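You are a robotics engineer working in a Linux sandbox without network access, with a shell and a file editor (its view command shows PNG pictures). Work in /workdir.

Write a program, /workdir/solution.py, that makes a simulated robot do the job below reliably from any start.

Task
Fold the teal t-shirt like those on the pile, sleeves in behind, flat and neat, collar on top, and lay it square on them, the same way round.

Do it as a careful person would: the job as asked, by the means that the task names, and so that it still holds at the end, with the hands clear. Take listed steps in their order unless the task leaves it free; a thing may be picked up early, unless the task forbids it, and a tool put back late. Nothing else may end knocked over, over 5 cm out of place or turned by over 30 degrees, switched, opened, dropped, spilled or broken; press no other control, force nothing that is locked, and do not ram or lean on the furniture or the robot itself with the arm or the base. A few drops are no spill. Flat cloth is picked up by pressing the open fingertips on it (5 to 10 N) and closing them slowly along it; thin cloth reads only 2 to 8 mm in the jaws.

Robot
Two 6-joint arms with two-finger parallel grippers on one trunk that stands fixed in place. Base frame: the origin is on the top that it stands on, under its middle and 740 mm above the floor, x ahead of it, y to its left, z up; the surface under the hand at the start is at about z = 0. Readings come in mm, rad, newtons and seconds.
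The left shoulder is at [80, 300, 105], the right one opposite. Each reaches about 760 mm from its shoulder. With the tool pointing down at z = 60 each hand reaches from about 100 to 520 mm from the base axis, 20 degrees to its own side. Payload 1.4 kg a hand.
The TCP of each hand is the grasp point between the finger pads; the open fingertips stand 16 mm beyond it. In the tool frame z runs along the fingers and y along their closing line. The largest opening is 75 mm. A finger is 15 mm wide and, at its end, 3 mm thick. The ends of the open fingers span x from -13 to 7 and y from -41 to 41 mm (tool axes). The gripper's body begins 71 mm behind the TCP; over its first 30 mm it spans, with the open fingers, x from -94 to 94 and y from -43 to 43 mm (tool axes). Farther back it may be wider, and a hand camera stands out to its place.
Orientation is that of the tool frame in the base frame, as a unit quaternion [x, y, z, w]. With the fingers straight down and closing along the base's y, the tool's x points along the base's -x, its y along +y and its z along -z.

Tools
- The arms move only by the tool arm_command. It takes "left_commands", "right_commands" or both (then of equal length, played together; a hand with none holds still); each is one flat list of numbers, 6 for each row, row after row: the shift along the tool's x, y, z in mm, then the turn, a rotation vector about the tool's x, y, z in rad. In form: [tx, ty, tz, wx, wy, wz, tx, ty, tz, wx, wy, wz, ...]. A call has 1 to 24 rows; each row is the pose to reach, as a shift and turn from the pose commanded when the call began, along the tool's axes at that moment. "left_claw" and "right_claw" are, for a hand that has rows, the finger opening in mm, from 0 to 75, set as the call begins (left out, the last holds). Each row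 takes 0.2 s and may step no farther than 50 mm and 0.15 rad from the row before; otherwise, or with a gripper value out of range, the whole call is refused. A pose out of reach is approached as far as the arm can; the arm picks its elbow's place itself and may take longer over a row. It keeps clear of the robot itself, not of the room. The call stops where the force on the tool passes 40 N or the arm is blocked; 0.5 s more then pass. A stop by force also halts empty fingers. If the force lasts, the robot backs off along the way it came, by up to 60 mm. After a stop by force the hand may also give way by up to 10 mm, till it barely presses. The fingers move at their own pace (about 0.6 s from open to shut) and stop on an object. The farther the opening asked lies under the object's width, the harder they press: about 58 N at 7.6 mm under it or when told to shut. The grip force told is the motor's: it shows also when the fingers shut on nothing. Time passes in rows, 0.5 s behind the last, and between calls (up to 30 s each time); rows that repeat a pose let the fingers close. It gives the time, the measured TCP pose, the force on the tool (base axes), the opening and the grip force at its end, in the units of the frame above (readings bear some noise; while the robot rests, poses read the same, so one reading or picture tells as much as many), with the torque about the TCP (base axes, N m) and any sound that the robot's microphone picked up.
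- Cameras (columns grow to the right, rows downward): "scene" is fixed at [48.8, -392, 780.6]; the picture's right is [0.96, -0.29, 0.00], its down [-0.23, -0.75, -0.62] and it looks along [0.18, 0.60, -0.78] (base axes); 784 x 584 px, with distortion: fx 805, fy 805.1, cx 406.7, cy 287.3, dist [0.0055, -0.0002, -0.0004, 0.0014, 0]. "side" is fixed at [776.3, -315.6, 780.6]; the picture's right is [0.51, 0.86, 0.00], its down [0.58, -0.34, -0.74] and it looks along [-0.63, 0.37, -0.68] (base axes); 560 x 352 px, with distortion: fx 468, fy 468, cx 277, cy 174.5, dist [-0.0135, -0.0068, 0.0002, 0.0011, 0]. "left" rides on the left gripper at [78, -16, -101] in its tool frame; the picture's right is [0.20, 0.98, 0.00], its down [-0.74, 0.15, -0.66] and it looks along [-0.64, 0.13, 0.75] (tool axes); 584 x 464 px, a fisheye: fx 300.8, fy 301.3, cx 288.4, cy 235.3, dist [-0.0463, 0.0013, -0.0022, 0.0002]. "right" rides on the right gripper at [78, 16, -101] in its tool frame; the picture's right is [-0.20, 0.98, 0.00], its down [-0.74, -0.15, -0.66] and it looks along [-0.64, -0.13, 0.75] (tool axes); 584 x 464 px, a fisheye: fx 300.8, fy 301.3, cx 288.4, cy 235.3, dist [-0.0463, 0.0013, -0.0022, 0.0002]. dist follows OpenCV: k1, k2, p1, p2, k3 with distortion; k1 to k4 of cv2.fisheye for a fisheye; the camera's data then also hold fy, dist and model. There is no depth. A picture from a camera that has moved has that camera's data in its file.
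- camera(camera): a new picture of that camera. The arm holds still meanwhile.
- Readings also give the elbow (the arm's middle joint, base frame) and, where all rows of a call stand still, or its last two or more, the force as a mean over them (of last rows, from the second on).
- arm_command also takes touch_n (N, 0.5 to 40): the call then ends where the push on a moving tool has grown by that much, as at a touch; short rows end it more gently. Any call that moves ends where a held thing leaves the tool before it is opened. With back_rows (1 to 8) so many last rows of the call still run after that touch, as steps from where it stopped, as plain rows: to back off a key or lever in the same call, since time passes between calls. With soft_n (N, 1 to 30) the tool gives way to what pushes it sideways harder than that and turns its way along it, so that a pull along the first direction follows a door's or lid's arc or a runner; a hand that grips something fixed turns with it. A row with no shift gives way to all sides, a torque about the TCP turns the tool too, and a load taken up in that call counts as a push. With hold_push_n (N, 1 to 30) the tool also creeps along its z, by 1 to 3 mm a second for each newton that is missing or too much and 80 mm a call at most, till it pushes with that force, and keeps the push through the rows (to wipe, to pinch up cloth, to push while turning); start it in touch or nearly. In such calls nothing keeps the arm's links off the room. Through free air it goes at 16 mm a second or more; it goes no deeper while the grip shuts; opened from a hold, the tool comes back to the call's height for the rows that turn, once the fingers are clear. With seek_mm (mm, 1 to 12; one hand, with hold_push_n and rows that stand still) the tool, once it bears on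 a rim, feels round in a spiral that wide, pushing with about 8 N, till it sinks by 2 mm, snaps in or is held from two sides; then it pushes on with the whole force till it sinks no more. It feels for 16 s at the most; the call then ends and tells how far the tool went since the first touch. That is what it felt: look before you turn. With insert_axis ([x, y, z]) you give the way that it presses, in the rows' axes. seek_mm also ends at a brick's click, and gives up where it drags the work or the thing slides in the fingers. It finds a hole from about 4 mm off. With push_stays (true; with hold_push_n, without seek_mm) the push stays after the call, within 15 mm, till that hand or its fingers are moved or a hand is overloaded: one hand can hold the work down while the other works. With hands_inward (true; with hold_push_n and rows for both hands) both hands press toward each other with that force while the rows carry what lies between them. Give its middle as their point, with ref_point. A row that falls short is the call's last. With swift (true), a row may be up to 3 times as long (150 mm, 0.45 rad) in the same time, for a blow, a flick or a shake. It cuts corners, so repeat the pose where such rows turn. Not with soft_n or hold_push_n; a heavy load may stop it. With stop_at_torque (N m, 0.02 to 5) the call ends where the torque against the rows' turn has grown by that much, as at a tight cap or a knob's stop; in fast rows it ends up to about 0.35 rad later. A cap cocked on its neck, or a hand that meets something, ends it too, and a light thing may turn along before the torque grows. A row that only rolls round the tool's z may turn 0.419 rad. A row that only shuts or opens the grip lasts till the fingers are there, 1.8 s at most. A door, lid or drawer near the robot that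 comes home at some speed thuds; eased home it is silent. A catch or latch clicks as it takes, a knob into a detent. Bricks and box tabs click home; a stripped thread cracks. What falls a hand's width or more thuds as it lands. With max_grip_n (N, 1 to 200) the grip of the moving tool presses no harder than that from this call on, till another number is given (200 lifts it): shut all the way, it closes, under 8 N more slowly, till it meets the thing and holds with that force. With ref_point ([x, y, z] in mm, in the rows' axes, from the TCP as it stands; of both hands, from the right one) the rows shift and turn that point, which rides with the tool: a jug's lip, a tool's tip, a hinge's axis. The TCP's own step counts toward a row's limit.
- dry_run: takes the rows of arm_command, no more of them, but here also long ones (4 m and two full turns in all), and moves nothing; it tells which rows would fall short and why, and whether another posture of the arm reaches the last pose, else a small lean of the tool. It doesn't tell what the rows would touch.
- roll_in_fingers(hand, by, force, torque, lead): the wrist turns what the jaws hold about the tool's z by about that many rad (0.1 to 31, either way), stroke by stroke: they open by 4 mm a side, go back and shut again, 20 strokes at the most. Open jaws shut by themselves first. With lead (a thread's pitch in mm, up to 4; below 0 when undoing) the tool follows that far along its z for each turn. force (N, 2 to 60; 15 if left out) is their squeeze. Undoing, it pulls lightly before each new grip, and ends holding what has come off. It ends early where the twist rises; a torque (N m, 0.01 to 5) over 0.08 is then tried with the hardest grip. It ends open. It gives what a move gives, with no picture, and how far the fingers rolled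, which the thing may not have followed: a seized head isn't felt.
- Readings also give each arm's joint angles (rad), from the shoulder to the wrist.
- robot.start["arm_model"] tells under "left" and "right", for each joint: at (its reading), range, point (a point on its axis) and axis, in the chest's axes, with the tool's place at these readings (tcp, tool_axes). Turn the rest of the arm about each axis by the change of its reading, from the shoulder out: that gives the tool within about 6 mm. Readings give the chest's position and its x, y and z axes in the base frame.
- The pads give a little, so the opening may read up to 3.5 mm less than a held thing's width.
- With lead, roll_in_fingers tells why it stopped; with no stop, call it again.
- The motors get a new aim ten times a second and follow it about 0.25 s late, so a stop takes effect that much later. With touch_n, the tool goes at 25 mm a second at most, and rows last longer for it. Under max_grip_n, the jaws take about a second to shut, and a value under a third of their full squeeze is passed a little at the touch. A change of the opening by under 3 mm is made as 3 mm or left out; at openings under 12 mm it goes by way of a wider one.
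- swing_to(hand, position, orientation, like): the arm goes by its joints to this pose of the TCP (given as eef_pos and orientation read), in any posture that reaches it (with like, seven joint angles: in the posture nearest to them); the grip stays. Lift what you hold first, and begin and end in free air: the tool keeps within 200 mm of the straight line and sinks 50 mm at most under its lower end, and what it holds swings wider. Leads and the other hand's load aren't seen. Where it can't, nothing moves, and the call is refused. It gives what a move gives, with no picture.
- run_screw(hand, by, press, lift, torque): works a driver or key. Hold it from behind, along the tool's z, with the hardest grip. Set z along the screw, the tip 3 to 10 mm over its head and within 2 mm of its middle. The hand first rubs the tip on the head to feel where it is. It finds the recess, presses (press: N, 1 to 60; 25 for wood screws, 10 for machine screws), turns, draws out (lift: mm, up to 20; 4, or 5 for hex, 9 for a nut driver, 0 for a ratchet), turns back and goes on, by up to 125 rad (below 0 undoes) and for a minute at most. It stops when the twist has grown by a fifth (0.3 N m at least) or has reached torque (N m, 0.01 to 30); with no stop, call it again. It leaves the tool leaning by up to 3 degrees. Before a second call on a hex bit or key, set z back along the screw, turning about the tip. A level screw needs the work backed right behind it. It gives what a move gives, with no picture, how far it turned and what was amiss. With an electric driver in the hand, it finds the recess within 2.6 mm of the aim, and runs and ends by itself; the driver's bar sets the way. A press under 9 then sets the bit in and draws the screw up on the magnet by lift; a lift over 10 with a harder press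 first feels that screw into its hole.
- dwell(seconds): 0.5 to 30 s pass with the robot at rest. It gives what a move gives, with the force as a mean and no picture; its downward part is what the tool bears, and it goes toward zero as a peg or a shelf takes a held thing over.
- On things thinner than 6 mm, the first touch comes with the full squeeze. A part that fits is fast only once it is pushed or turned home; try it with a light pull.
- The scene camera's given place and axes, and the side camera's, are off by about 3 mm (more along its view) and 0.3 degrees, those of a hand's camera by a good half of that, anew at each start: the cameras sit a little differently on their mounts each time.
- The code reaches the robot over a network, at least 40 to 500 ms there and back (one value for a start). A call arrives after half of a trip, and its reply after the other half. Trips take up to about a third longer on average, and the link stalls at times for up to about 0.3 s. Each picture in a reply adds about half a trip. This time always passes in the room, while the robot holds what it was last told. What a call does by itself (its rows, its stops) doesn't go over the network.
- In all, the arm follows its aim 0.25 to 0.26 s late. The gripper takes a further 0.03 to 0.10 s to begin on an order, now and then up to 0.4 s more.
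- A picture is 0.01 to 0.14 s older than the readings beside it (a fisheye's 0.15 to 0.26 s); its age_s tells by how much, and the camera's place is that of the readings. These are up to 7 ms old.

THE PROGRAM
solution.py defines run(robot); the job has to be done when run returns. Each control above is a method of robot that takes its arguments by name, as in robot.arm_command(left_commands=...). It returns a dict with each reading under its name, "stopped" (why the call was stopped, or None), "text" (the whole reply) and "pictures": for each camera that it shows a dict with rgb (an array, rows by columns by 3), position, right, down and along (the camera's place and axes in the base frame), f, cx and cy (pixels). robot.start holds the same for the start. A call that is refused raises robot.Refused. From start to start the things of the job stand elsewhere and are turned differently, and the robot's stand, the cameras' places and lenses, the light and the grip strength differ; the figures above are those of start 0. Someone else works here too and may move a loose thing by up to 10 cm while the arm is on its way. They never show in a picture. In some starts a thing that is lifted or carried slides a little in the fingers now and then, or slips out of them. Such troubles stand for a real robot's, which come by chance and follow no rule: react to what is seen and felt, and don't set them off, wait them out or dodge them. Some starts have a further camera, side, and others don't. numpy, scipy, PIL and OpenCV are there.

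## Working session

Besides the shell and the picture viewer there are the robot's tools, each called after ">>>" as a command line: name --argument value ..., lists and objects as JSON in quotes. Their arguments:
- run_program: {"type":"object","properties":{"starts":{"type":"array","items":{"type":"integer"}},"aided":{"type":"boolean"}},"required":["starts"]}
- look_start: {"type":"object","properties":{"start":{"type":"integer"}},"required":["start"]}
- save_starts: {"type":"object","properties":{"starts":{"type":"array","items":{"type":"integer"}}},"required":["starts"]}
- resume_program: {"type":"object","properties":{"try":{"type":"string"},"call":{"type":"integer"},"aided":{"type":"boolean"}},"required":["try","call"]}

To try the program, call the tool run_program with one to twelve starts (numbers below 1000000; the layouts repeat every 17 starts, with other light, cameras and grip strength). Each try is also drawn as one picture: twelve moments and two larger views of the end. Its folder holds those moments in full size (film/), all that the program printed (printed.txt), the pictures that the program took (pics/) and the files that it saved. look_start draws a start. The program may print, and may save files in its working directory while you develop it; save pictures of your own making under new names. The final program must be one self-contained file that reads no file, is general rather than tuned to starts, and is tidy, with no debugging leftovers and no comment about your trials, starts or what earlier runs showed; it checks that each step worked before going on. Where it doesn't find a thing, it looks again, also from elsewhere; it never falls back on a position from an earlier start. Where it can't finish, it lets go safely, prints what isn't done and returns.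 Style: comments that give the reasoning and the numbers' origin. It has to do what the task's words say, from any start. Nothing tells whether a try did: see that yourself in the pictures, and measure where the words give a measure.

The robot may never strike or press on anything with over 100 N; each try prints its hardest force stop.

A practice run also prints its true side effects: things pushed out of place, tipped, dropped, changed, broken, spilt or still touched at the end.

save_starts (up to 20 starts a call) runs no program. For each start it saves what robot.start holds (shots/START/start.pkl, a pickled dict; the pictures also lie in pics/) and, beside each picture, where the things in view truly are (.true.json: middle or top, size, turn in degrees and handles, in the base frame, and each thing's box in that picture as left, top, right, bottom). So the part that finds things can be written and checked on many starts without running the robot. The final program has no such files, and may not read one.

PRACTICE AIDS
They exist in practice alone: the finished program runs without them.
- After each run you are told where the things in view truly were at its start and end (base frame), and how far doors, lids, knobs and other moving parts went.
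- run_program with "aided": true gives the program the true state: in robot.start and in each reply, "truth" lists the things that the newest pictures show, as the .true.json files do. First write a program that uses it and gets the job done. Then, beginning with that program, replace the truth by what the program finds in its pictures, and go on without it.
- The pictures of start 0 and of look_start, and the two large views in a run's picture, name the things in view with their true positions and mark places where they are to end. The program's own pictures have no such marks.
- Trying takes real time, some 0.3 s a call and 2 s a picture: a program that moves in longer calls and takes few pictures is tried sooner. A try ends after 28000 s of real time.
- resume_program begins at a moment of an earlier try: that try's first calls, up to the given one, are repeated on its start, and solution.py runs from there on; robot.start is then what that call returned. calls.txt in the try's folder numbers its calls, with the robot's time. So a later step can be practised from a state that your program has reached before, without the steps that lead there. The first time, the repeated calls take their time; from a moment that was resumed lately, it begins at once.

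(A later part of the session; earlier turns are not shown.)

```bash
cd /workdir/dev; cat p1_base.py p2_see.py
```

```text
from itertools import islice, product

import cv2
import numpy as np
from scipy.spatial import cKDTree
from scipy.spatial.transform import Rotation

HANDS = ("left", "right")
UP = np.array([0.0, 0.0, 1.0])
TIP = 16.0          # the fingertips stand this far beyond the TCP (robot's data)
rad = np.radians


class GiveUp(Exception):
    """A step failed and can't be put right."""


# ---------------------------------------------------------------- geometry
# A pose is (point between the fingertips, tool axes as columns), in mm in the base frame.
# Most functions also take arrays of vectors or poses.

def rot(w):
    w = np.asarray(w, float)
    return Rotation.from_rotvec(w.reshape(-1, 3)).as_matrix().reshape(w.shape + (3,))


def rotvec(R):
    return Rotation.from_matrix(R.reshape(-1, 3, 3)).as_rotvec().reshape(R.shape[:-1])


def length(v):
    return np.linalg.norm(v, axis=-1)


def unit(v):
    return np.asarray(v, float) / length(v)[..., None]


def heading(yaw):
    return np.stack([np.cos(yaw), np.sin(yaw), np.zeros_like(yaw, float)], -1)


def bearing(v):
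    return np.arctan2(v[..., 1], v[..., 0])


def wrap(a):
    return (a + np.pi) % (2 * np.pi) - np.pi


def tool(yaw, pitch=0.0, roll=0.0):
    """Fingers down with the hand's camera looking along yaw and the jaws closing across it;
    pitch swings the tips forward, roll swings them to the left."""
    return rot([0, 0, yaw]) @ rot([roll, 0, 0]) @ rot([0, -pitch, 0]) @ np.diag([-1.0, 1.0, -1.0])


def between(a, b, t):
    return a[0] + (b[0] - a[0]) * t, a[1] @ rot(t * rotvec(a[1].T @ b[1]))


def raised(pose, z):
    return pose[0] + z * UP, pose[1]


class Frame:
    """A place and heading on the table: u runs towards the collar, v to the left of it."""

    def __init__(self, origin, yaw):
        self.origin = np.array([origin[0], origin[1], 0.0])
        self.yaw = float(wrap(yaw))
        self.u, self.v = heading(self.yaw), heading(self.yaw + np.pi / 2)

    def at(self, u, v, z=0.0):
        return self.origin + u * self.u + v * self.v + z * UP

    def local(self, points):
        d = np.asarray(points, float)[..., :2] - self.origin[:2]
        return np.stack([d @ self.u[:2], d @ self.v[:2]], -1)

    def moved(self, u=0.0, v=0.0, turn=0.0, about=0.0):
        """This frame turned about its point (about, 0), then shifted along its present axes."""
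        return Frame(self.at(about + u, v) - about * heading(self.yaw + turn), self.yaw + turn)

    def __repr__(self):
        return "(%.0f, %.0f, %.1f deg)" % (*self.origin[:2], np.degrees(self.yaw))


# ---------------------------------------------------------------- arms

class Arm:
    """One arm's kinematics, and how its true pose differs from the one that it reads."""

    # The error's parameters: six joint offsets (rad), the sag of joints 2 to 4 (rad per N m)
    # and a shift (mm). Means and spreads are those of a calibration against a known outline.
    ERROR_MEAN = np.array([0, -.02, .02, 0, 0, 0, .0023, -.003, .008, 0, 0, 0])
    ERROR_SPREAD = np.array([.012, .02, .03, .05, .04, .05, .001, .003, .004, 10, 6, 5])
    STIFFNESS = np.array([80, 80, 80, 30, 10, 10]) * 1e3    # N mm per rad, from pressing on the top
    # The arm as balls: link (upper arm, forearm, two of the wrist, hand), place along and across
    # it, radius. Fitted to where dry_run says that the arms would meet, to about 15 mm.
    BALLS = np.array([[0, 77, -7, 46], [0, 174, 4, 36], [0, 257, 18, 52], [1, 50, 40, 52], [1, 128, 36, 29],
                      [1, 186, 36, 29], [1, 267, -4, 43], [2, 68, 82, 28], [3, -17, -16, 26], [3, 37, -4, 26],
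                      [4, -3, -15, 12], [4, -3, -63, 20], [4, -65, -125, 26], [4, 15, -130, 18], [4, 85, -130, 18]])

    def __init__(self, name, start):
        model = start["arm_model"][name]
        self.name, self.side = name, 1 if name == "left" else -1
        self.used = [i for i, a in enumerate(model["axis"]) if length(a) > 0.5]
        chest = np.array(start["chest position"])
        self.q0 = np.array(model["at"])[self.used]
        self.limits = np.array(model["range"])[self.used]
        self.points = np.array(model["point"])[self.used] + chest
        self.axes = unit(np.array(model["axis"])[self.used])
        self.R0 = Rotation.from_matrix(np.array(model["tool_axes"]).T).as_matrix()
        self.tip0 = np.array(model["tcp"]) + chest + TIP * self.R0[:, 2]
        self.base = self.points[0] * [1, 1, 0]
        # the axes of the last two joints meet in the wrist point, which stays in the arm's plane
        wrist = self.points[5] + self.axes[5] * ((self.points[4] - self.points[5]) @ self.axes[5])
        self.wrist = self.R0.T @ (wrist - self.tip0)
        self.links = length(np.diff([*self.points[1:4], wrist], axis=0))
        self.shoulder = complex(np.hypot(*(self.points[1] - self.base)[:2]), self.points[1][2])
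        self.zero = 0.0
        self.zero = self.q0 - self.solve((self.tip0, self.R0))
        self.error = self.ERROR_MEAN.copy()
        self.park = self.base + [230, self.side * 20, 150], tool(self.side * 0.09, 0.25)     # out of the way
        self.read(start)
        self.aim = self.reading         # the commanded pose, as the motors count

    def read(self, reply):
        R = Rotation.from_quat(reply[self.name + "_orientation"]).as_matrix()
        self.reading = (np.array(reply[self.name + "_eef_pos"]) + TIP * R[:, 2], R)
        self.q = np.array(reply[self.name + "_joint angles"])[self.used]
        self.gap = reply[self.name + "_finger_gap"]
        self.force = np.array(reply[self.name + "_force"])

    def forward(self, q):
        """Tip, tool axes, and each joint's point and axis at these angles."""
        R, t = np.tile(np.eye(3), q.shape[:-1] + (1, 1)), 0.0
        points, axes = [], []
        for i in range(6):
            points.append(R @ self.points[i] + t)
            axes.append(R @ self.axes[i])
            R = R @ rot(self.axes[i] * (q[..., i, None] - self.q0[i]))
            t = points[i] - R @ self.points[i]
        return R @ self.tip0 + t, R @ self.R0, np.stack(points, -2), np.stack(axes, -2)

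    def solve(self, pose):
        """Joint angles for a pose, with the elbow up. Places in the arm's plane are complex
        numbers, reach + i height."""
        tip, R = pose
        wrist = tip + R @ self.wrist
        azimuth = bearing(wrist - self.base)
        out, normal = heading(azimuth), heading(azimuth + np.pi / 2)
        z = R[..., 2]
        hand = np.exp(1j * np.arctan2(z[..., 2], (z * out).sum(-1)))
        upper, fore, last = self.links
        joint = ((wrist - self.base) * out).sum(-1) + 1j * wrist[..., 2] - last * hand
        d = joint - self.shoulder
        bend = np.arccos(np.clip((abs(d) ** 2 - upper ** 2 - fore ** 2) / (2 * upper * fore), -1, 1))
        rise = np.angle(d) + np.angle(upper + fore * np.exp(1j * bend))
        hinge = out * -hand.imag[..., None] + UP * hand.real[..., None]      # the fifth joint's axis
        q = np.stack([-azimuth, -rise, bend, rise - bend - np.angle(hand),
                      np.arcsin(np.clip((z * normal).sum(-1), -1, 1)),
                      np.arctan2(-(hinge * R[..., 1]).sum(-1), -(hinge * R[..., 0]).sum(-1))], -1)
        q[..., [0, 4, 5]] *= self.side      # the right arm is the left one's mirror image
        return q + self.zero

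    def error_map(self, q):
        """The linear map from the error's parameters to the hand's (shift at the origin, turn)."""
        tip, _, points, axes = self.forward(q)
        p, a = np.moveaxis(points, -2, 0), np.moveaxis(axes, -2, 0)
        # rough masses (kg) of upper arm, forearm, wrist and gripper, for the joints' loads
        links = [((p[1] + p[2]) / 2, 1.4, 1), ((p[2] + p[3]) / 2, 1.0, 2), (p[4], 0.5, 3), ((p[5] + tip) / 2, 0.8, 5)]
        load = np.stack([sum(m * (np.cross(c - p[j], -9.8e-3 * UP) * a[j]).sum(-1) for c, m, on in links if on >= j)
                         for j in (1, 2, 3)], -1)
        screws = np.concatenate([np.cross(points, axes), axes], -1).swapaxes(-1, -2)
        shift = np.broadcast_to(np.eye(6)[:, :3], screws.shape[:-1] + (3,))
        return np.concatenate([screws, screws[..., 1:4] * load[..., None, :], shift], -1)

    def corrected(self, pose, q, sign=1):
        """A read pose made true (sign 1), or a true one as the motors would read it (-1)."""
        e = sign * self.error_map(q) @ self.error
        return pose[0] + e[..., :3] + np.cross(e[..., 3:], pose[0]), rot(e[..., 3:]) @ pose[1]

    @property
    def pose(self):
        return self.corrected(self.reading, self.q)

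    def for_motors(self, pose):
        return self.corrected(pose, self.solve(pose), -1)

    def reaches(self, pose):
        """Whether the true pose can be taken with every joint 5 degrees from its end, and the
        elbow bent by 35 degrees: nearer to straight, the arm follows its aim badly."""
        q = self.solve((pose[0] - self.error[9:], pose[1])) - self.error[:6]
        margin = rad(np.array([5, 5, 5, 5, 5, 5]))
        inside = (q > self.limits[:, 0] + margin) & (q < self.limits[:, 1] - margin)
        return inside.all(-1) & (q[..., 2] - self.zero[2] > rad(35))

    def leaned(self, points, plain):
        """The tool axes for a way, each leaning away from the arm's foot as little as its reach
        needs; the leans; and whether all is in reach. Plain may hold several sets of axes."""
        leans = rad(np.arange(0, 61, 6))
        hinge = unit(np.cross(points - self.base, UP))
        tried = rot(hinge[:, None] * leans[:, None]) @ plain[..., None, :, :]
        good = self.reaches((points[:, None], tried))
        need = leans[good.argmax(-1)]
        way = np.r_[0, np.cumsum(length(np.diff(points, axis=0)))]
        lean = (need[..., None, :] - abs(way - way[:, None]) * rad(0.25)).max(-1)     # a degree in 4 mm at most
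        return rot(hinge * lean[..., None]) @ plain, lean, good.any(-1).all(-1)

    def eased(self, pose):
        return pose[0], self.leaned(pose[0][None], pose[1][None])[0][0]

    def balls(self, aim):
        """The middles of the arm's balls at an aim: as the motors count, and as they truly lie."""
        q = self.solve(aim)
        tip, R, points, axes = self.forward(q)
        joints = [points[..., 1, :], points[..., 2, :], points[..., 3, :], tip + R @ self.wrist]
        links = [(a, unit(b - a), np.cross(unit(b - a), axes[..., 1, :])) for a, b in zip(joints, joints[1:])]
        links += [(joints[3], R[..., 2], links[2][2]), (tip, R[..., 0], R[..., 2])]
        read = np.stack([links[k][0] + x * links[k][1] + y * links[k][2] for k, x, y, _ in self.BALLS], -2)
        e = (self.error_map(q) @ self.error)[..., None, :]
        off = e[..., :3] + np.cross(e[..., 3:], read)
        return np.stack([read, read + off * np.minimum(self.BALLS[:, :1] + 1, 3) / 3], -3)

    def free(self, balls):
        """The least gap from balls to the mast, which leans back by 0.3 above its foot, and from
        the hand's to the arm's own foot and upper arm."""
        x, y, z = np.moveaxis(balls, -1, 0)
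        mast = np.hypot(x + 0.3 * np.maximum(z - 80, 0), y) - self.BALLS[:, 3] - 40
        own = [length(balls[..., -5:, :] - p) - self.BALLS[-5:, 3] - 65
               for p in (self.base + 45 * UP, self.points[1], balls[..., :1, :], balls[..., 1:2, :])]
        return np.concatenate([mast, *own], -1).min((-1, -2))

    def pressing(self, pose, newtons):
        """The aim that makes the soft joints press straight down while the hand is at that pose."""
        tip, R = self.for_motors(pose)
        _, _, points, axes = self.forward(self.solve((tip, R)))
        J = np.cross(axes, tip - points)
        dq = J @ (-newtons * UP) / self.STIFFNESS
        return tip + dq @ J, rot(dq @ axes) @ R


def apart(a, b):
    """The least gap between both arms' balls."""
    radii = Arm.BALLS[:, 3]
    return (length(a[..., :, None, :] - b[..., None, :, :]) - radii[:, None] - radii).min((-1, -2, -3))


class Robot:
    """Moves the hands through true poses; keeps track of what the arms were told."""

    def __init__(self, robot):
        self.robot = robot
        self.arms = {h: Arm(h, robot.start) for h in HANDS}
        # how far each fixed camera is shifted and turned from where it is said to be
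        self.mounts = {c: np.zeros(6) for c in robot.start["pictures"] if c not in HANDS}
        self.reply = robot.start

    def commands(self, aims):
        call = {}
        for h, rows in aims.items():
            tip, R = self.arms[h].aim
            call[h + "_commands"] = [float(x) for p, Q in rows
                                     for x in (*(R.T @ (p - TIP * Q[:, 2] - tip + TIP * R[:, 2])), *rotvec(R.T @ Q))]
        return call

    def play(self, aims, claws=None, **options):
        """Run rows of aims (as the motors count). True if all were run to their end."""
        for first in range(0, len(next(iter(aims.values()))), 24):
            part = {h: rows[first:first + 24] for h, rows in aims.items()}
            jaws = {h + "_claw": float(claws[h]) for h in part if claws and h in claws and first == 0}
            self.reply = self.robot.arm_command(**self.commands(part), **jaws, **options)
            whole = not self.reply["stopped"] and "out of reach" not in self.reply["text"]
            for h, arm in self.arms.items():
                arm.read(self.reply)
                if h in part:
                    arm.aim = part[h][-1] if whole else arm.reading
            if not whole:
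                note("cut short:", self.reply["stopped"], [l for l in self.reply["text"].split("\n") if "reach" in l])  #dev
                return False
        return True

    def rows(self, ways, step):
        """Straight rows through each hand's true waypoints, the hands keeping in step."""
        aims = {h: [self.arms[h].aim] + [self.arms[h].for_motors(pose) for pose in way] for h, way in ways.items()}
        rows = {h: [] for h in ways}
        for k in range(len(next(iter(ways.values())))):
            legs = {h: aims[h][k:k + 2] for h in ways}
            n = max(int(np.ceil(max(length(b[0] - a[0]) / step, length(rotvec(a[1].T @ b[1])) / 0.14, 1e-3)))
                    for a, b in legs.values())
            for h, (a, b) in legs.items():
                rows[h] += [between(a, b, (i + 1) / n) for i in range(n)]
        return rows

    def move(self, ways, step=40.0, claws=None, rest=0, **options):
        rows = self.rows(ways, step)
        return self.play({h: r + r[-1:] * rest for h, r in rows.items()}, claws, **options)

    def hold(self, hands, claws):
        return self.play({h: [self.arms[h].aim] for h in hands}, claws)

    def sweep(self, legs):
        """Rows that take each hand by its joints from one aim to another: in reach throughout."""
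        ends = {h: [self.arms[h].solve(aim) for aim in leg] for h, leg in legs.items()}
        ways = {h: self.arms[h].forward(np.linspace(*ends[h], 41))[:2] for h in legs}
        n = int(max(max(length(np.diff(tips - TIP * R[..., 2], axis=0)).max() / 47,
< truncated lines 308-376 >
...en > 0.125) & (self.green < 0.02) & (total > 150)
        self.bare = (self.green < -0.055) & (self.warm + self.green < 0.07) & (total > 110)

    def camera(self):
        """The camera's true place and axes."""
        e = self.own.copy()
        if self.arm:
            a = self.error_map @ self.arm.error
            e += np.r_[a[:3] + np.cross(a[3:], self.place), a[3:]]
        return self.place + e[:3], self.axes @ rot(e[3:]).T

    def lens(self, x, y, z):
        """Directions in the camera's axes to pixels."""
        p = self.picture
        k = p.get("dist", np.zeros(5))
        if p.get("model") == "fisheye":
            r = np.hypot(x, y)
            t = np.arctan2(r, z)
            s = t * (1 + t**2 * (k[0] + t**2 * (k[1] + t**2 * (k[2] + t**2 * k[3])))) / np.maximum(r, 1e-9)
            a, b, seen = x * s, y * s, t < 1.04      # the lens's circle ends at about 61 degrees
        else:
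            x, y = x / np.maximum(z, 1e-3), y / np.maximum(z, 1e-3)
            r = np.minimum(x * x + y * y, 2.0)
            s = 1 + r * (k[0] + r * (k[1] + r * k[4]))
            a = x * s + 2 * k[2] * x * y + k[3] * (r + 2 * x * x)
            b = y * s + 2 * k[3] * x * y + k[2] * (r + 2 * y * y)
            seen = r < 2.0
        return np.where(seen, p["f"] * a + p["cx"], -9), np.where(seen, p.get("fy", p["f"]) * b + p["cy"], -9)

    def rays(self, pixels):
        """Pixels to unit directions in the camera's axes."""
        p = self.picture
        K = np.array([[p["f"], 0, p["cx"]], [0, p.get("fy", p["f"]), p["cy"]], [0, 0, 1.0]])
        if len(pixels) == 0:
            return np.zeros((0, 3))
        undo = cv2.fisheye.undistortPoints if p.get("model") == "fisheye" else cv2.undistortPoints
        flat = undo(np.asarray(pixels, float)[:, None], K, np.asarray(p.get("dist", np.zeros(5)), float))[:, 0]
        d = np.c_[flat, np.ones(len(flat))]
        return d / np.linalg.norm(d, axis=1)[:, None]

    def sample(self, image, points):
        """The image's values where these points of the room appear; 0 outside the picture."""
        place, axes = self.camera()
        x, y = self.lens(*np.moveaxis((points - place) @ axes.T, -1, 0))
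        return cv2.remap(image.astype(np.float32), x.astype(np.float32), y.astype(np.float32), cv2.INTER_LINEAR)

    def rim(self, colour):
        """Rays, in the camera's axes, to where that cloth ends against what it lies on (not where
        it is hidden). The loose bound lies halfway between cloth and top, in the blur's middle."""
        def near(mask, size):
            return cv2.dilate(mask.astype(np.uint8), np.ones((size, size), np.uint8)) > 0
        if colour == "teal":
            loose, under = self.green > 0.02, self.bare | self.yellow
        else:
            loose, under = (self.warm + self.green > 0.09) & (self.green < 0.02), self.bare
        core = cv2.morphologyEx(getattr(self, colour).astype(np.uint8), cv2.MORPH_OPEN, np.ones((3, 3), np.uint8))
        rows, columns = np.nonzero(loose & near(~loose, 3) & near(core, 5) & near(under, 7))
        rays = self.rays(np.c_[columns, rows])
        return rays[(rays @ self.camera()[1])[:, 2] < -0.35]     # flatter rays are too unsure


def on_level(eyes, rays, z):
    """Where rays from these eyes meet the level z."""
    return eyes + rays * ((z - eyes[..., 2]) / np.minimum(rays[:, 2], -1e-3))[:, None]


def grid(frame, u, v, z, cell):
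    """Points of a level patch: rows go along u, columns along v."""
    a, b = np.meshgrid(np.arange(*u, cell), np.arange(*v, cell), indexing="ij")
    return frame.origin + a[..., None] * frame.u + b[..., None] * frame.v + z * UP


def vote(views, points, colour):
    """For each point +1 where the views show that colour, -1 for another, 0 where none sees it.
    A view counts the more, the more steeply it looks down on the point."""
    total, weight = 0.0, 1e-3
    for view in views:
        d = points - view.camera()[0]
        steep = (d[..., 2] ** 2 / (d ** 2).sum(-1)) ** 2
        known = view.sample(view.teal | view.yellow | view.bare, points) * steep
        total = total + 2 * view.sample(getattr(view, colour), points) * steep - known
        weight = weight + known
    return total / weight


class Outline:
    """The outline of a piece of cloth. Its corners go round clockwise; each is a row of u, v, the
    rim's height there, and the spreads by which it may lie elsewhere along u and v."""

    def __init__(self, colour, corners):
        self.colour, self.corners = colour, np.array(corners, float)
        sides = np.roll(self.corners[:, :2], -1, 0) - self.corners[:, :2]
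        counts = length(sides).astype(int) + 1
        side = np.repeat(np.arange(len(sides)), counts)
        t = np.concatenate([np.arange(n) / n for n in counts])[:, None]
        one = np.eye(len(sides))
        self.shares = one[side] * (1 - t) + np.roll(one, -1, 0)[side] * t      # of each corner in each point
        self.points = self.shares @ self.corners[:, :3]
        self.normals = unit(sides)[side, ::-1] * [-1, 1]
        self.tree = cKDTree(self.points[:, :2])

    @classmethod
    def of_halves(cls, colour, left, right):
        """Both halves are given as if on the left, from the bottom to the top."""
        return cls(colour, [(u, -v, *rest) for u, v, *rest in right[::-1] if v] + left)

    def stiff(self):
        return Outline(self.colour, self.corners * [1, 1, 1, 0, 0])

    def offsets(self, local):
        """How far outside the outline points lie, their plain distance, and its nearest points."""
        distance, i = self.tree.query(local)
        return ((local - self.points[i, :2]) * self.normals[i]).sum(1), distance, i

    def find(self, views, yaws):
        """The rough frame, among these headings, in which the outline best covers its colour, and
        how well: 1 where all inside shows that colour."""
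        cell, u, v = 8.0, (-300, 1000), (-1000, 1000)
        points = grid(Frame((0, 0), 0), u, v, self.corners[:, 2].mean(), cell)
        seen = vote(views, points, self.colour).astype(np.float32)
        middle = self.points[:, :2].mean(0)
        corners = self.corners[:, :2] - middle
        half = int(length(corners).max() / cell) + 2
        best = (-np.inf, None)
        for yaw in yaws:
            turned = corners @ rot([0, 0, yaw])[:2, :2].T / cell + half
            shape = np.zeros((2 * half + 1,) * 2, np.float32)
            cv2.fillPoly(shape, [np.round(turned[:, ::-1] * 16).astype(np.int32)], 1.0, shift=4)
            _, score, _, (j, i) = cv2.minMaxLoc(cv2.matchTemplate(seen, shape, cv2.TM_CCORR))
            if score > best[0]:
                centre = Frame((u[0] + (i + half) * cell, v[0] + (j + half) * cell), yaw)
                best = (score, Frame(centre.at(*-middle), yaw), score / shape.sum())
        return best[1:]

    def fit(self, views, frame):
        """Draw the frame and the loose corners onto the rim that the views show."""
        rays = [view.rim(self.colour) @ view.camera()[1] for view in views]
        rays = [r[::len(r) // 600 + 1] for r in rays]
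        eyes = np.repeat([view.camera()[0] for view in views], [len(r) for r in rays], 0)
        rays = np.vstack(rays)
        loose = self.corners[:, 3:] > 0
        middle = self.points[:, 0].mean()
        stiffness = np.r_[1e-3, 1e-3, 10, self.corners[:, 3:][loose] ** -2.0]
        outline, z = self, self.corners[:, 2].mean()
        for tolerance in (30, 30, 20, 15, 10, 7, 5, 5):
            local = frame.local(on_level(eyes, rays, z))
            miss, distance, i = outline.offsets(local)
            n, z = outline.normals[i], outline.points[i, 2]
            J = np.c_[n, (local[:, 0] - middle) * n[:, 1] - local[:, 1] * n[:, 0],
                      (outline.shares[i, :, None] * n[:, None])[:, loose]]
            # neighbouring points err alike, so each is given 15 mm; far ones belong to other things
            weight = 1 / 15 ** 2 / (1 + (distance / tolerance) ** 2) ** 2
            off = np.r_[0, 0, 0, (outline.corners - self.corners)[:, :2][loose]]
            step = np.linalg.solve(J.T @ (J * weight[:, None]) + np.diag(stiffness),
                                   J.T @ (weight * miss) - stiffness * off)
            frame = frame.moved(*step[:3], about=middle)
            corners = outline.corners.copy()
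            corners[:, :2][loose] += step[3:]
            outline = Outline(self.colour, corners)
        return Sighting(frame, outline, miss[distance < 120])


class Sighting:
    """An outline where it was seen, and how far outside it the rim's points lie."""

    def __init__(self, frame, outline, misses):
        self.frame, self.outline, self.misses = frame, outline, misses
        self.match = float(np.sum(abs(misses) < 8) / max(len(misses), 100))     # few points prove little

    def loose_corners(self, side):
        """The u and v of the lower and upper end of a folded side (1 left, -1 right)."""
        c = self.outline.corners
        c = c[(c[:, 4] > 0) & (c[:, 1] * side > 0), :2]
        return c[np.argsort(c[:, 0])]

    def axis(self):
        """The frame midway between two folded sides."""
        low, high = (self.loose_corners(1) + self.loose_corners(-1)) / 2
        slope = (high[1] - low[1]) / (high[0] - low[0])
        return self.frame.moved(0, low[1] - slope * low[0], np.arctan(slope))

    def shift(self, other):
        """The farthest that a corner lies from where another frame would have it."""
        return max(length(self.frame.at(u, v) - other.at(u, v)) for u, v in self.outline.corners[:, :2])


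# Outlines in mm, measured in pictures. The shirt's start at the middle of its hem.
CLOTH_Z = 4.0       # the height of the spread shirt's rim
SPREAD = [(u, v, CLOTH_Z, 0, 0) for u, v in         # hem corner, armpit, sleeve's end, shoulder seam
          [(0, 166), (261, 167), (246, 203), (336, 260), (397, 162)]]
COLLAR = [(u, v, CLOTH_Z, 0, 0) for u, v in [(436, 64), (448, 54), (439, 44), (434, 24), (433, 0)]]
FOLDED = [(0, 72, 13, 0, 10), (424, 89, 13, 0, 10)]     # a side that is folded under: a roll, seen at 13 mm
# The top shirt of the pile, from its middle: bottom fold, side, shoulder, collar.
PILE_HALF = [(u, v, 27, 0, 0) for u, v in [(-113, 0), (-111, 45), (-105, 81), (-93, 87), (-30, 90), (78, 92),
                                           (89, 89), (99, 62), (109, 51), (102, 38), (98, 15), (97, 0)]]
PILE = Outline.of_halves("yellow", PILE_HALF, PILE_HALF)
PILE_SIZE = np.array([229.0, 189.0])
PILE_TOP = 42.0
# The folded shirt on the pile, from the pile's middle. Its four corners may lie anywhere near.
PACKET_HALF = [(-113, 78, 58, 20, 20), (92, 90, 55, 10, 20)] + [(u - 329, v, 58, 0, 0) for u, v, *_ in COLLAR]
PACKET = Outline.of_halves("teal", PACKET_HALF, PACKET_HALF)


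def shirt_outline(folded=()):
    """The shirt with these sides folded under."""
    return Outline.of_halves("teal", *((FOLDED if side in folded else SPREAD) + COLLAR for side in (1, -1)))


def calibrate(views, arms, frame):
    """Fit the shirt's frame, both arms' errors and each picture's own small error together, so
    that the rims in all pictures fall on the outline. Gives the frame."""
    shirt = shirt_outline()
    rims = [v.rim("teal") for v in views]
    rims = [r[::len(r) // 250 + 1] for r in rims]
    first = {h: 3 + 12 * i for i, h in enumerate(HANDS)}
    size = 27 + 6 * len(views)
    # a fixed camera is good to 3 mm and 0.3 degrees (robot's data); a hand's adds its joints' play
    own = [[1.5] * 3 + [.007] * 3 if v.arm else [3.0] * 3 + [.005] * 3 for v in views]
    spread = np.r_[1e3, 1e3, 10, Arm.ERROR_SPREAD, Arm.ERROR_SPREAD, np.ravel(own)]
    for tolerance in (30, 30, 20, 15, 10, 7, 5, 4, 3, 3, 3, 3):
        off = np.r_[0, 0, 0, np.ravel([arms[h].error - Arm.ERROR_MEAN for h in HANDS]),
                    np.ravel([v.own for v in views])]
        H, g = np.diag(spread ** -2.0), -off / spread ** 2
        for k, (view, rays) in enumerate(zip(views, rims)):
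            if len(rays) < 20:
                continue
            eye, axes = view.camera()
            points = on_level(eye, rays @ axes, CLOTH_Z)
            miss, distance, i = shirt.offsets(frame.local(points))
            n, d = shirt.normals[i] @ [frame.u, frame.v], points - eye
            pull = n - np.outer((n * d).sum(1) / d[:, 2], UP)   # the miss's change as the ray shifts
            J = np.zeros((len(miss), size))
            J[:, :2], J[:, 2] = -n[:, :2], -np.cross(points - frame.origin, n)[:, 2]
            J[:, 27 + 6 * k:33 + 6 * k] = np.c_[pull, np.cross(d, pull)]
            if view.arm:
                at = first[view.arm.name]
                J[:, at:at + 12] = np.c_[pull, np.cross(points, pull)] @ view.error_map
            # neighbouring rim points err alike: each is given 5 mm, more where the ray lies flat
            weight = 1 / (25 * (pull ** 2).sum(1)) / (1 + (distance / tolerance) ** 2) ** 2
            H, g = H + J.T @ (J * weight[:, None]), g - J.T @ (weight * miss)
        step = np.linalg.solve(H, g)
        frame = Frame(frame.origin[:2] + step[:2], frame.yaw + step[2])
        for h in HANDS:
            arms[h].error = arms[h].error + step[first[h]:first[h] + 12]
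        for k, view in enumerate(views):
            view.own = view.own + step[27 + 6 * k:33 + 6 * k]
    return frame


def look_pose(arm, azimuth, reach, z, spin=0.0, pitch=0.0):
    """A pose by its bearing from the arm's foot (degrees, towards the other arm) and distance."""
    yaw = -arm.side * rad(azimuth)
    return arm.base + reach * heading(yaw) + z * UP, tool(yaw - arm.side * rad(spin), rad(pitch))


def vantage(arm, points, lowest=130):
    """The pose from which a hand's camera looks most steeply down on all these points. The camera
    sits at (78, -16 on the left hand, -117) from the fingertips; it sees from 1 degree before the
    tool's axis up to the shut fingers, and 45 degrees to each side."""
    toward = bearing(points.mean(0) - arm.base)
    reach, aside, z, lean, spin = (a.ravel() for a in np.meshgrid(
        np.arange(150, 560, 30), rad(np.arange(-24, 25, 8)), lowest + np.arange(0, 100, 30),
        rad(np.arange(0, 37, 9)), rad(np.arange(-90, 91, 30))))
    out = heading(toward + aside)
    tips = arm.base + reach[:, None] * out + z[:, None] * UP
    R = rot(lean[:, None] * np.cross(out, UP)) @ rot((toward + aside + spin)[:, None] * UP) @ tool(0.0)
    eye = np.array([78, -16 * arm.side, -117])
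    rays = points - (tips + R @ eye)[:, None]
    x, y, ahead = np.moveaxis(rays @ R, -1, 0)
    beside, behind = eye[1] - eye[0] * y / np.minimum(x, -1), eye[2] - eye[0] * ahead / np.minimum(x, -1)
    seen = (x < -0.02 * ahead) & (abs(y) < ahead) & ((behind > 15) | (abs(beside) > 20 - 0.8 * behind) & (behind > -50))
    score = (seen * (1 - unit(rays)[..., 2])).mean(1) - 0.02 * abs(spin)
    order = np.argsort(-score * arm.reaches((tips, R)))[:200]
    best = order[np.argmax(arm.free(arm.balls((tips[order], R[order]))) > 20)]
    return tips[best], R[best]
```

```bash
cd /workdir/dev; cat p3_cloth.py
```

```text
# ---------------------------------------------------------------- planning

def dense(corners, step):
    """Points along a polygonal way; its first three coordinates measure the step."""
    corners = np.array(corners, float)
    legs = [np.linspace(a, b, int(length((b - a)[:3]) / step) + 2)[1:] for a, b in zip(corners, corners[1:])]
    return np.vstack([corners[:1], *legs])


def hover(pose):
    """The pose from which a hand comes down to this one: 55 mm back, partly along its fingers."""
    return pose[0] - 35 * pose[1][..., 2] + 20 * UP, pose[1]


class Way:
    """One hand's poses from a pinch to its letting go (the last two draw it out), and how
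    awkward they are."""

    def __init__(self, arm, points, axes, cost):
        self.arm, self.name, self.poses, self.cost = arm, arm.name, list(zip(points, axes)), cost


# A side is folded under like this. Both hands pinch the line where the fold is to run, and lift
# it till the side hangs free, going towards the shirt's middle so that the rest is not dragged.
# They then come down outwards, so that the side trails and the body comes to lie over it.
# Rows: the hem hand's way outwards and its height, the same for the shoulder hand (which has the
# sleeve's length to lift), and the share made so far of any shift of the whole shirt.
SIDE_FOLD = [(0, 3, 0, 3, 0), (0, 28, 0, 28, 0), (-135, 105, -175, 150, 0), (-125, 88, -160, 125, 0),
             (-55, 34, -60, 42, 0.1), (-20, 20, -20, 22, 0.95), (0, 8, 0, 8, 1)]
# The hem hand's and the shoulder hand's pinch (u, v). They leave the strip as wide as the pile at
# the shoulders and narrower below, so that both sides meet under its middle and are gripped there.
SIDE_PINCHES = np.array([(50.0, 80.0), (385.0, 92.0)])
SIDE_OPENING = 40


def side_tracks(frame, side, goal, pinches):
    """Both hands' tracks and turns for folding one side under while the shirt moves to the goal."""
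    hem, shoulder = (frame.at(u, side * v) for u, v in pinches)
    middle, half, out = (hem + shoulder) / 2, (shoulder - hem) / 2, side * frame.v
    shift, turn = goal.at(*frame.local(middle)) - middle, wrap(goal.yaw - frame.yaw)
    far = length(shift) + abs(turn) * 200 + 1e-3
    way = dense([(s, share * far, z, s0, z0) for s0, z0, s, z, share in SIDE_FOLD], 28)
    s, share, z, s0, z0 = way.T[..., None] / np.array([1, far, 1, 1, 1])[:, None, None]
    # the hem hand closes in as the other rises above it: the cloth between them can't stretch
    span = np.sqrt((2 * length(half)) ** 2 - (s - s0) ** 2 - (z - z0) ** 2)
    turns = share * turn * UP
    tracks = [middle + share * shift + (rot(turns) @ p[..., None])[..., 0]
              for p in (s0 * out + z0 * UP + half - span * unit(half), s * out + z * UP + half)]
    tracks = [np.vstack([t, t[-1] + 15 * UP, t[-1] + 55 * UP]) for t in tracks]
    return tracks, bearing(half), np.vstack([turns, turns[-1], turns[-1]])


def side_ways(arm, points, line, turns):
    """The ways in which a hand can pinch at the first point, with the jaws closing across the
    line, and then follow the points while it makes these turns. Upright and square is best."""
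    options = [(line + flip + rad(skew), rad(pitch), 2 * abs(skew) + pitch ** 2 / (50 if pitch > 0 else 20))
               for flip in (0, np.pi) for skew in (0, -10, 10, -20, 20) for pitch in (-20, -10, 0, 10, 20, 28, 36, 44)]
    grips = np.array([tool(yaw, pitch) for yaw, pitch, _ in options])
    costs = np.array([o[2] for o in options])
    fit = arm.reaches((points[0], grips)) & arm.reaches(hover((points[0], grips)))
    if not fit.any():
        return []
    axes, lean, whole = arm.leaned(points, rot(turns) @ grips[fit][:, None])
    axes[:, 0] = grips[fit]
    aims = arm.for_motors((points[::2], axes[:, ::2]))
    balls = arm.balls(aims)
    twist = abs(arm.solve(aims)[..., 5]).max(-1)
    costs = costs[fit] + np.degrees(lean[:, 0] + lean[:, -1] / 2 + lean.max(-1) / 4 + twist / 20)
    good = whole & (arm.free(balls).min(-1) > 10)
    return [(Way(arm, points, a, c), b) for a, b, c in zip(axes[good], balls[good], costs[good])]


def side_folds(arms, frame, side, goal, pinches=SIDE_PINCHES, gap=30):
    """Pairs of ways for a side fold that keep the arms apart, the least awkward first."""
    tracks, line, turns = side_tracks(frame, side, goal, pinches)
    both = []
    for hands in (HANDS, HANDS[::-1]):
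        first = side_ways(arms[hands[0]], tracks[0], line, turns)
        second = side_ways(arms[hands[1]], tracks[1], line, turns) if first else []
        both += [(a, b) for a in first for b in second]
    for (a, a_balls), (b, b_balls) in sorted(both, key=lambda pair: pair[0][0].cost + pair[1][0].cost):
        if apart(a_balls[0], b_balls[0]) > gap and apart(a_balls, b_balls).min() > gap:
            yield a, b


class Carry:
    """The last fold and the way to the pile, in one. One hand pinches the strip across its middle
    and lifts it, so that both halves hang down back to back. It sets the shoulders down on the
    pile's collar end and comes down towards the other end, so the hem half ends underneath."""

    PINCH_U = 203       # a little below the middle, so that the hem ends well inside the packet
    OPENING = 70        # a wide pinch gathers the folded sides too, and they stiffen the crease
    HANG = 448 - PINCH_U - (OPENING - 8) / 2    # the collar's tips hang this far under the fingertips
    HIGH = PILE_TOP + HANG + 28
    # Stations of the lift (z, the hand's roll about the crease in degrees) and, from the pile's
    # middle, of the laying (u, z, roll): over its collar end, touching it, and down at its other
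    # end, where the fold bulges 20 mm beyond the fingertips.
    LIFT = [(5, 0), (30, 0), (100, 0), (HANG - 15, 0), (HIGH, 0)]
    LAY = [(113, HIGH, 0), (109, PILE_TOP + HANG - 12, 0), (18, PILE_TOP + 118, 20), (-74, PILE_TOP + 34, 40), (-94, PILE_TOP + 20, 40)]
    # The jaws close exactly along the strip, else the halves would hang askew. That leaves the
    # hand's two ways round, and its pitch to either side.
    PITCHES = np.tile(np.arange(-30, 31, 6), 2)
    GRIPS = np.array([tool(yaw, pitch) for yaw, pitch in zip(rad(np.repeat([-90, 90], 11)), rad(PITCHES))])
    # Where it has to, the hand takes another roll, and at a high price tilts the crease.
    ROLLS, TILTS = (a.ravel() for a in np.meshgrid(np.arange(-20, 81, 10), [0, -5, 5, -10, 10, -20, 20]))
    LEANS = rot(-rad(ROLLS)[:, None] * [0, 1, 0]) @ rot(rad(TILTS)[:, None] * [1, 0, 0])

    def __init__(self, arm, pile):
        self.arm = arm
        self.points = [pile.at(u, 0, z) for u, z, _ in self.LAY]
        every = np.arange(len(self.GRIPS))
        self.axes, costs = zip(*(self.stances(p, pile.yaw, roll, every) for p, (_, _, roll) in zip(self.points, self.LAY)))
        self.costs = sum(costs) * 0.6

    def stances(self, point, yaw, roll, grips):
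        """For these grips, the best tool axes at this point and their price."""
        tried = rot(yaw * UP) @ self.LEANS @ self.GRIPS[grips, None]
        good = self.arm.reaches((point, tried))
        if good.any():
            good[good] = self.arm.free(self.arm.balls((point, tried[good]))) > 12
        price = np.where(good, self.TILTS ** 2 / 4 + (self.ROLLS - roll) ** 2 / 300, np.inf)
        return tried[np.arange(len(tried)), price.argmin(1)], price.min(1)

    def pinches(self, strips):
        """For each strip and grip the tool axes at the pinch, and the price without the lift's."""
        points = np.array([strip.at(self.PINCH_U, 0, self.LIFT[0][0]) for strip in strips])[:, None]
        axes = rot(np.array([strip.yaw * UP for strip in strips]))[:, None] @ self.GRIPS
        fit = self.arm.reaches((points, axes)) & self.arm.reaches(hover((points, axes)))
        return axes, np.where(fit, self.costs + self.PITCHES ** 2 / 12, np.inf)

    def ways(self, strip):
        """The ways from the strip to the pile, the least awkward first."""
        arm, ((first,), (costs,)) = self.arm, self.pinches([strip])
        grips = np.argsort(costs)[:min(np.isfinite(costs).sum(), 8)]
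        if len(grips) == 0:
            return
        points = [strip.at(self.PINCH_U, 0, z) for z, _ in self.LIFT]
        axes, prices = zip(*(self.stances(p, strip.yaw, roll, grips) for p, (_, roll) in zip(points[2:], self.LIFT[2:])))
        stations = np.stack([first[grips], first[grips], *axes, *(a[grips] for a in self.axes)], 1)
        costs = costs[grips] + sum(prices) * 0.6
        track = dense(np.c_[points + self.points, np.arange(stations.shape[1])], 30)
        k = np.minimum(track[:, 3].astype(int), stations.shape[1] - 2)
        for i in np.argsort(costs)[:np.isfinite(costs).sum()]:
            A = stations[i]
            turns = (track[:, 3] - k)[:, None] * rotvec(A[k].swapaxes(1, 2) @ A[k + 1])
            R, _, whole = arm.leaned(track[:, :3], A[k] @ rot(turns))
            # The pads grip 3 mm off the tool's axis (robot's data) and some 22 mm above the
            # fingertips. That point is to be over the strip's middle, also with a pitched hand.
            aside = [3, 0, 0] + A[0].T @ (22 * A[0][:, 2] * [1, 1, 0])
            tips, back = track[:, :3] + R @ aside, -R[-1, :, 2]
            out = [arm.eased((tips[-1] + d, R[-1])) for d in (20 * back, 45 * back + 20 * UP)]
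            poses = np.vstack([tips, [p for p, _ in out]]), np.concatenate([R, [Q for _, Q in out]])
            smooth = abs(np.diff(arm.solve(poses), axis=0)).max() < 0.7
            if whole and smooth and arm.reaches(poses).all() and arm.free(arm.balls(poses)).min() > 5:
                way = Way(arm, *poses, costs[i])
                way.grip = grips[i]
                way.lifted, way.over = (int(np.argmax(track[:, 3] > len(points) - j - 1e-6)) + 1 for j in (1, 0))
                way.info = [(round(np.degrees(np.arctan2(M[0, 2], M[2, 2])) * -1), round(np.degrees(np.arcsin(-M[1, 2])))) for M in [rot(-(strip.yaw if j < len(points) else bearing(self.points[0] - self.points[-1])) * UP) @ A[j] @ self.GRIPS[grips[i]].T for j in range(2, len(A))]]  #dev
                yield way


def has_room(frame, side, pile, arms):
    """Whether the shirt, with that side folded, would lie clear of the pile and the robot."""
    rim = shirt_outline([side]).points[::15, :2]
    points = frame.origin + rim @ [frame.u, frame.v]
    # the mast's foot has a radius of 50 mm; an arm's foot is a plate of 70 by 190 mm
    boxes = [(pile.local(points), PILE_SIZE / 2, 30), (points[:, :2], 0, 65)]
    boxes += [((points - arm.base)[:, :2], [35, 95], 15) for arm in arms.values()]
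    return all(length(np.maximum(abs(p) - half, 0)).min() > gap for p, half, gap in boxes)


def first_fold(arms, frame, pile, carry):
    """Which side to fold first and where the shirt is to lie after it. Only this fold can move
    the shirt (a later drag would undo it), so it has to bring it where the other two steps are
    within reach. The shirt is drawn towards the folded side, and as little as need be."""
    options = []
    for side, out, along, turn in product((-1, 1), range(0, 181, 30), (0, 30, 60), range(-35, 36, 5)):
        # no pinch may go inwards, nor mostly along the fold: cloth can only be pulled
        if out + 10 >= 190 * rad(abs(turn)) and along <= out / 2:
            options.append((0.08 * out + 0.2 * along + turn ** 2 / 40 + abs(turn) / 5, side,
                            frame.moved(along, side * out, rad(turn), about=217)))
    # the strip ends up within 3 degrees of where it is meant to; the carry must bear that
    strips = [goal.moved(turn=rad(error), about=217) for _, _, goal in options for error in (-3, 3)]
    hopes = carry.pinches(strips)[1].min(1).reshape(-1, 2).mean(1)

    def prices(cost, side, goal, hope):
        """The option's price as it is looked into. A rebate for each check passed ends the search
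        at a good option; proving it the best would take long."""
        yield cost + hope
        if cost > 0 and not has_room(goal, side, pile, arms):
            yield np.inf
        way = next(carry.ways(goal), None)
        cost += max(way.cost, hope) - 4 if way else np.inf
        for fold in ((goal, -side, goal), (frame, side, goal)):
            yield cost
            plan = next(side_folds(arms, *fold, gap=35), None)
            cost += (plan[0].cost + plan[1].cost) / 8 - 4 if plan else np.inf
        yield cost

    searches = [prices(*option, hope) for option, hope in zip(options, hopes)]
    costs = np.array([next(search) for search in searches])
    while np.isfinite(costs.min()):
        best = costs.argmin()
        costs[best] = next(searches[best], -1)
        if costs[best] < 0:
            return options[best][1:]
    raise GiveUp("the arms can't reach both the shirt and the pile as the folds need")
```

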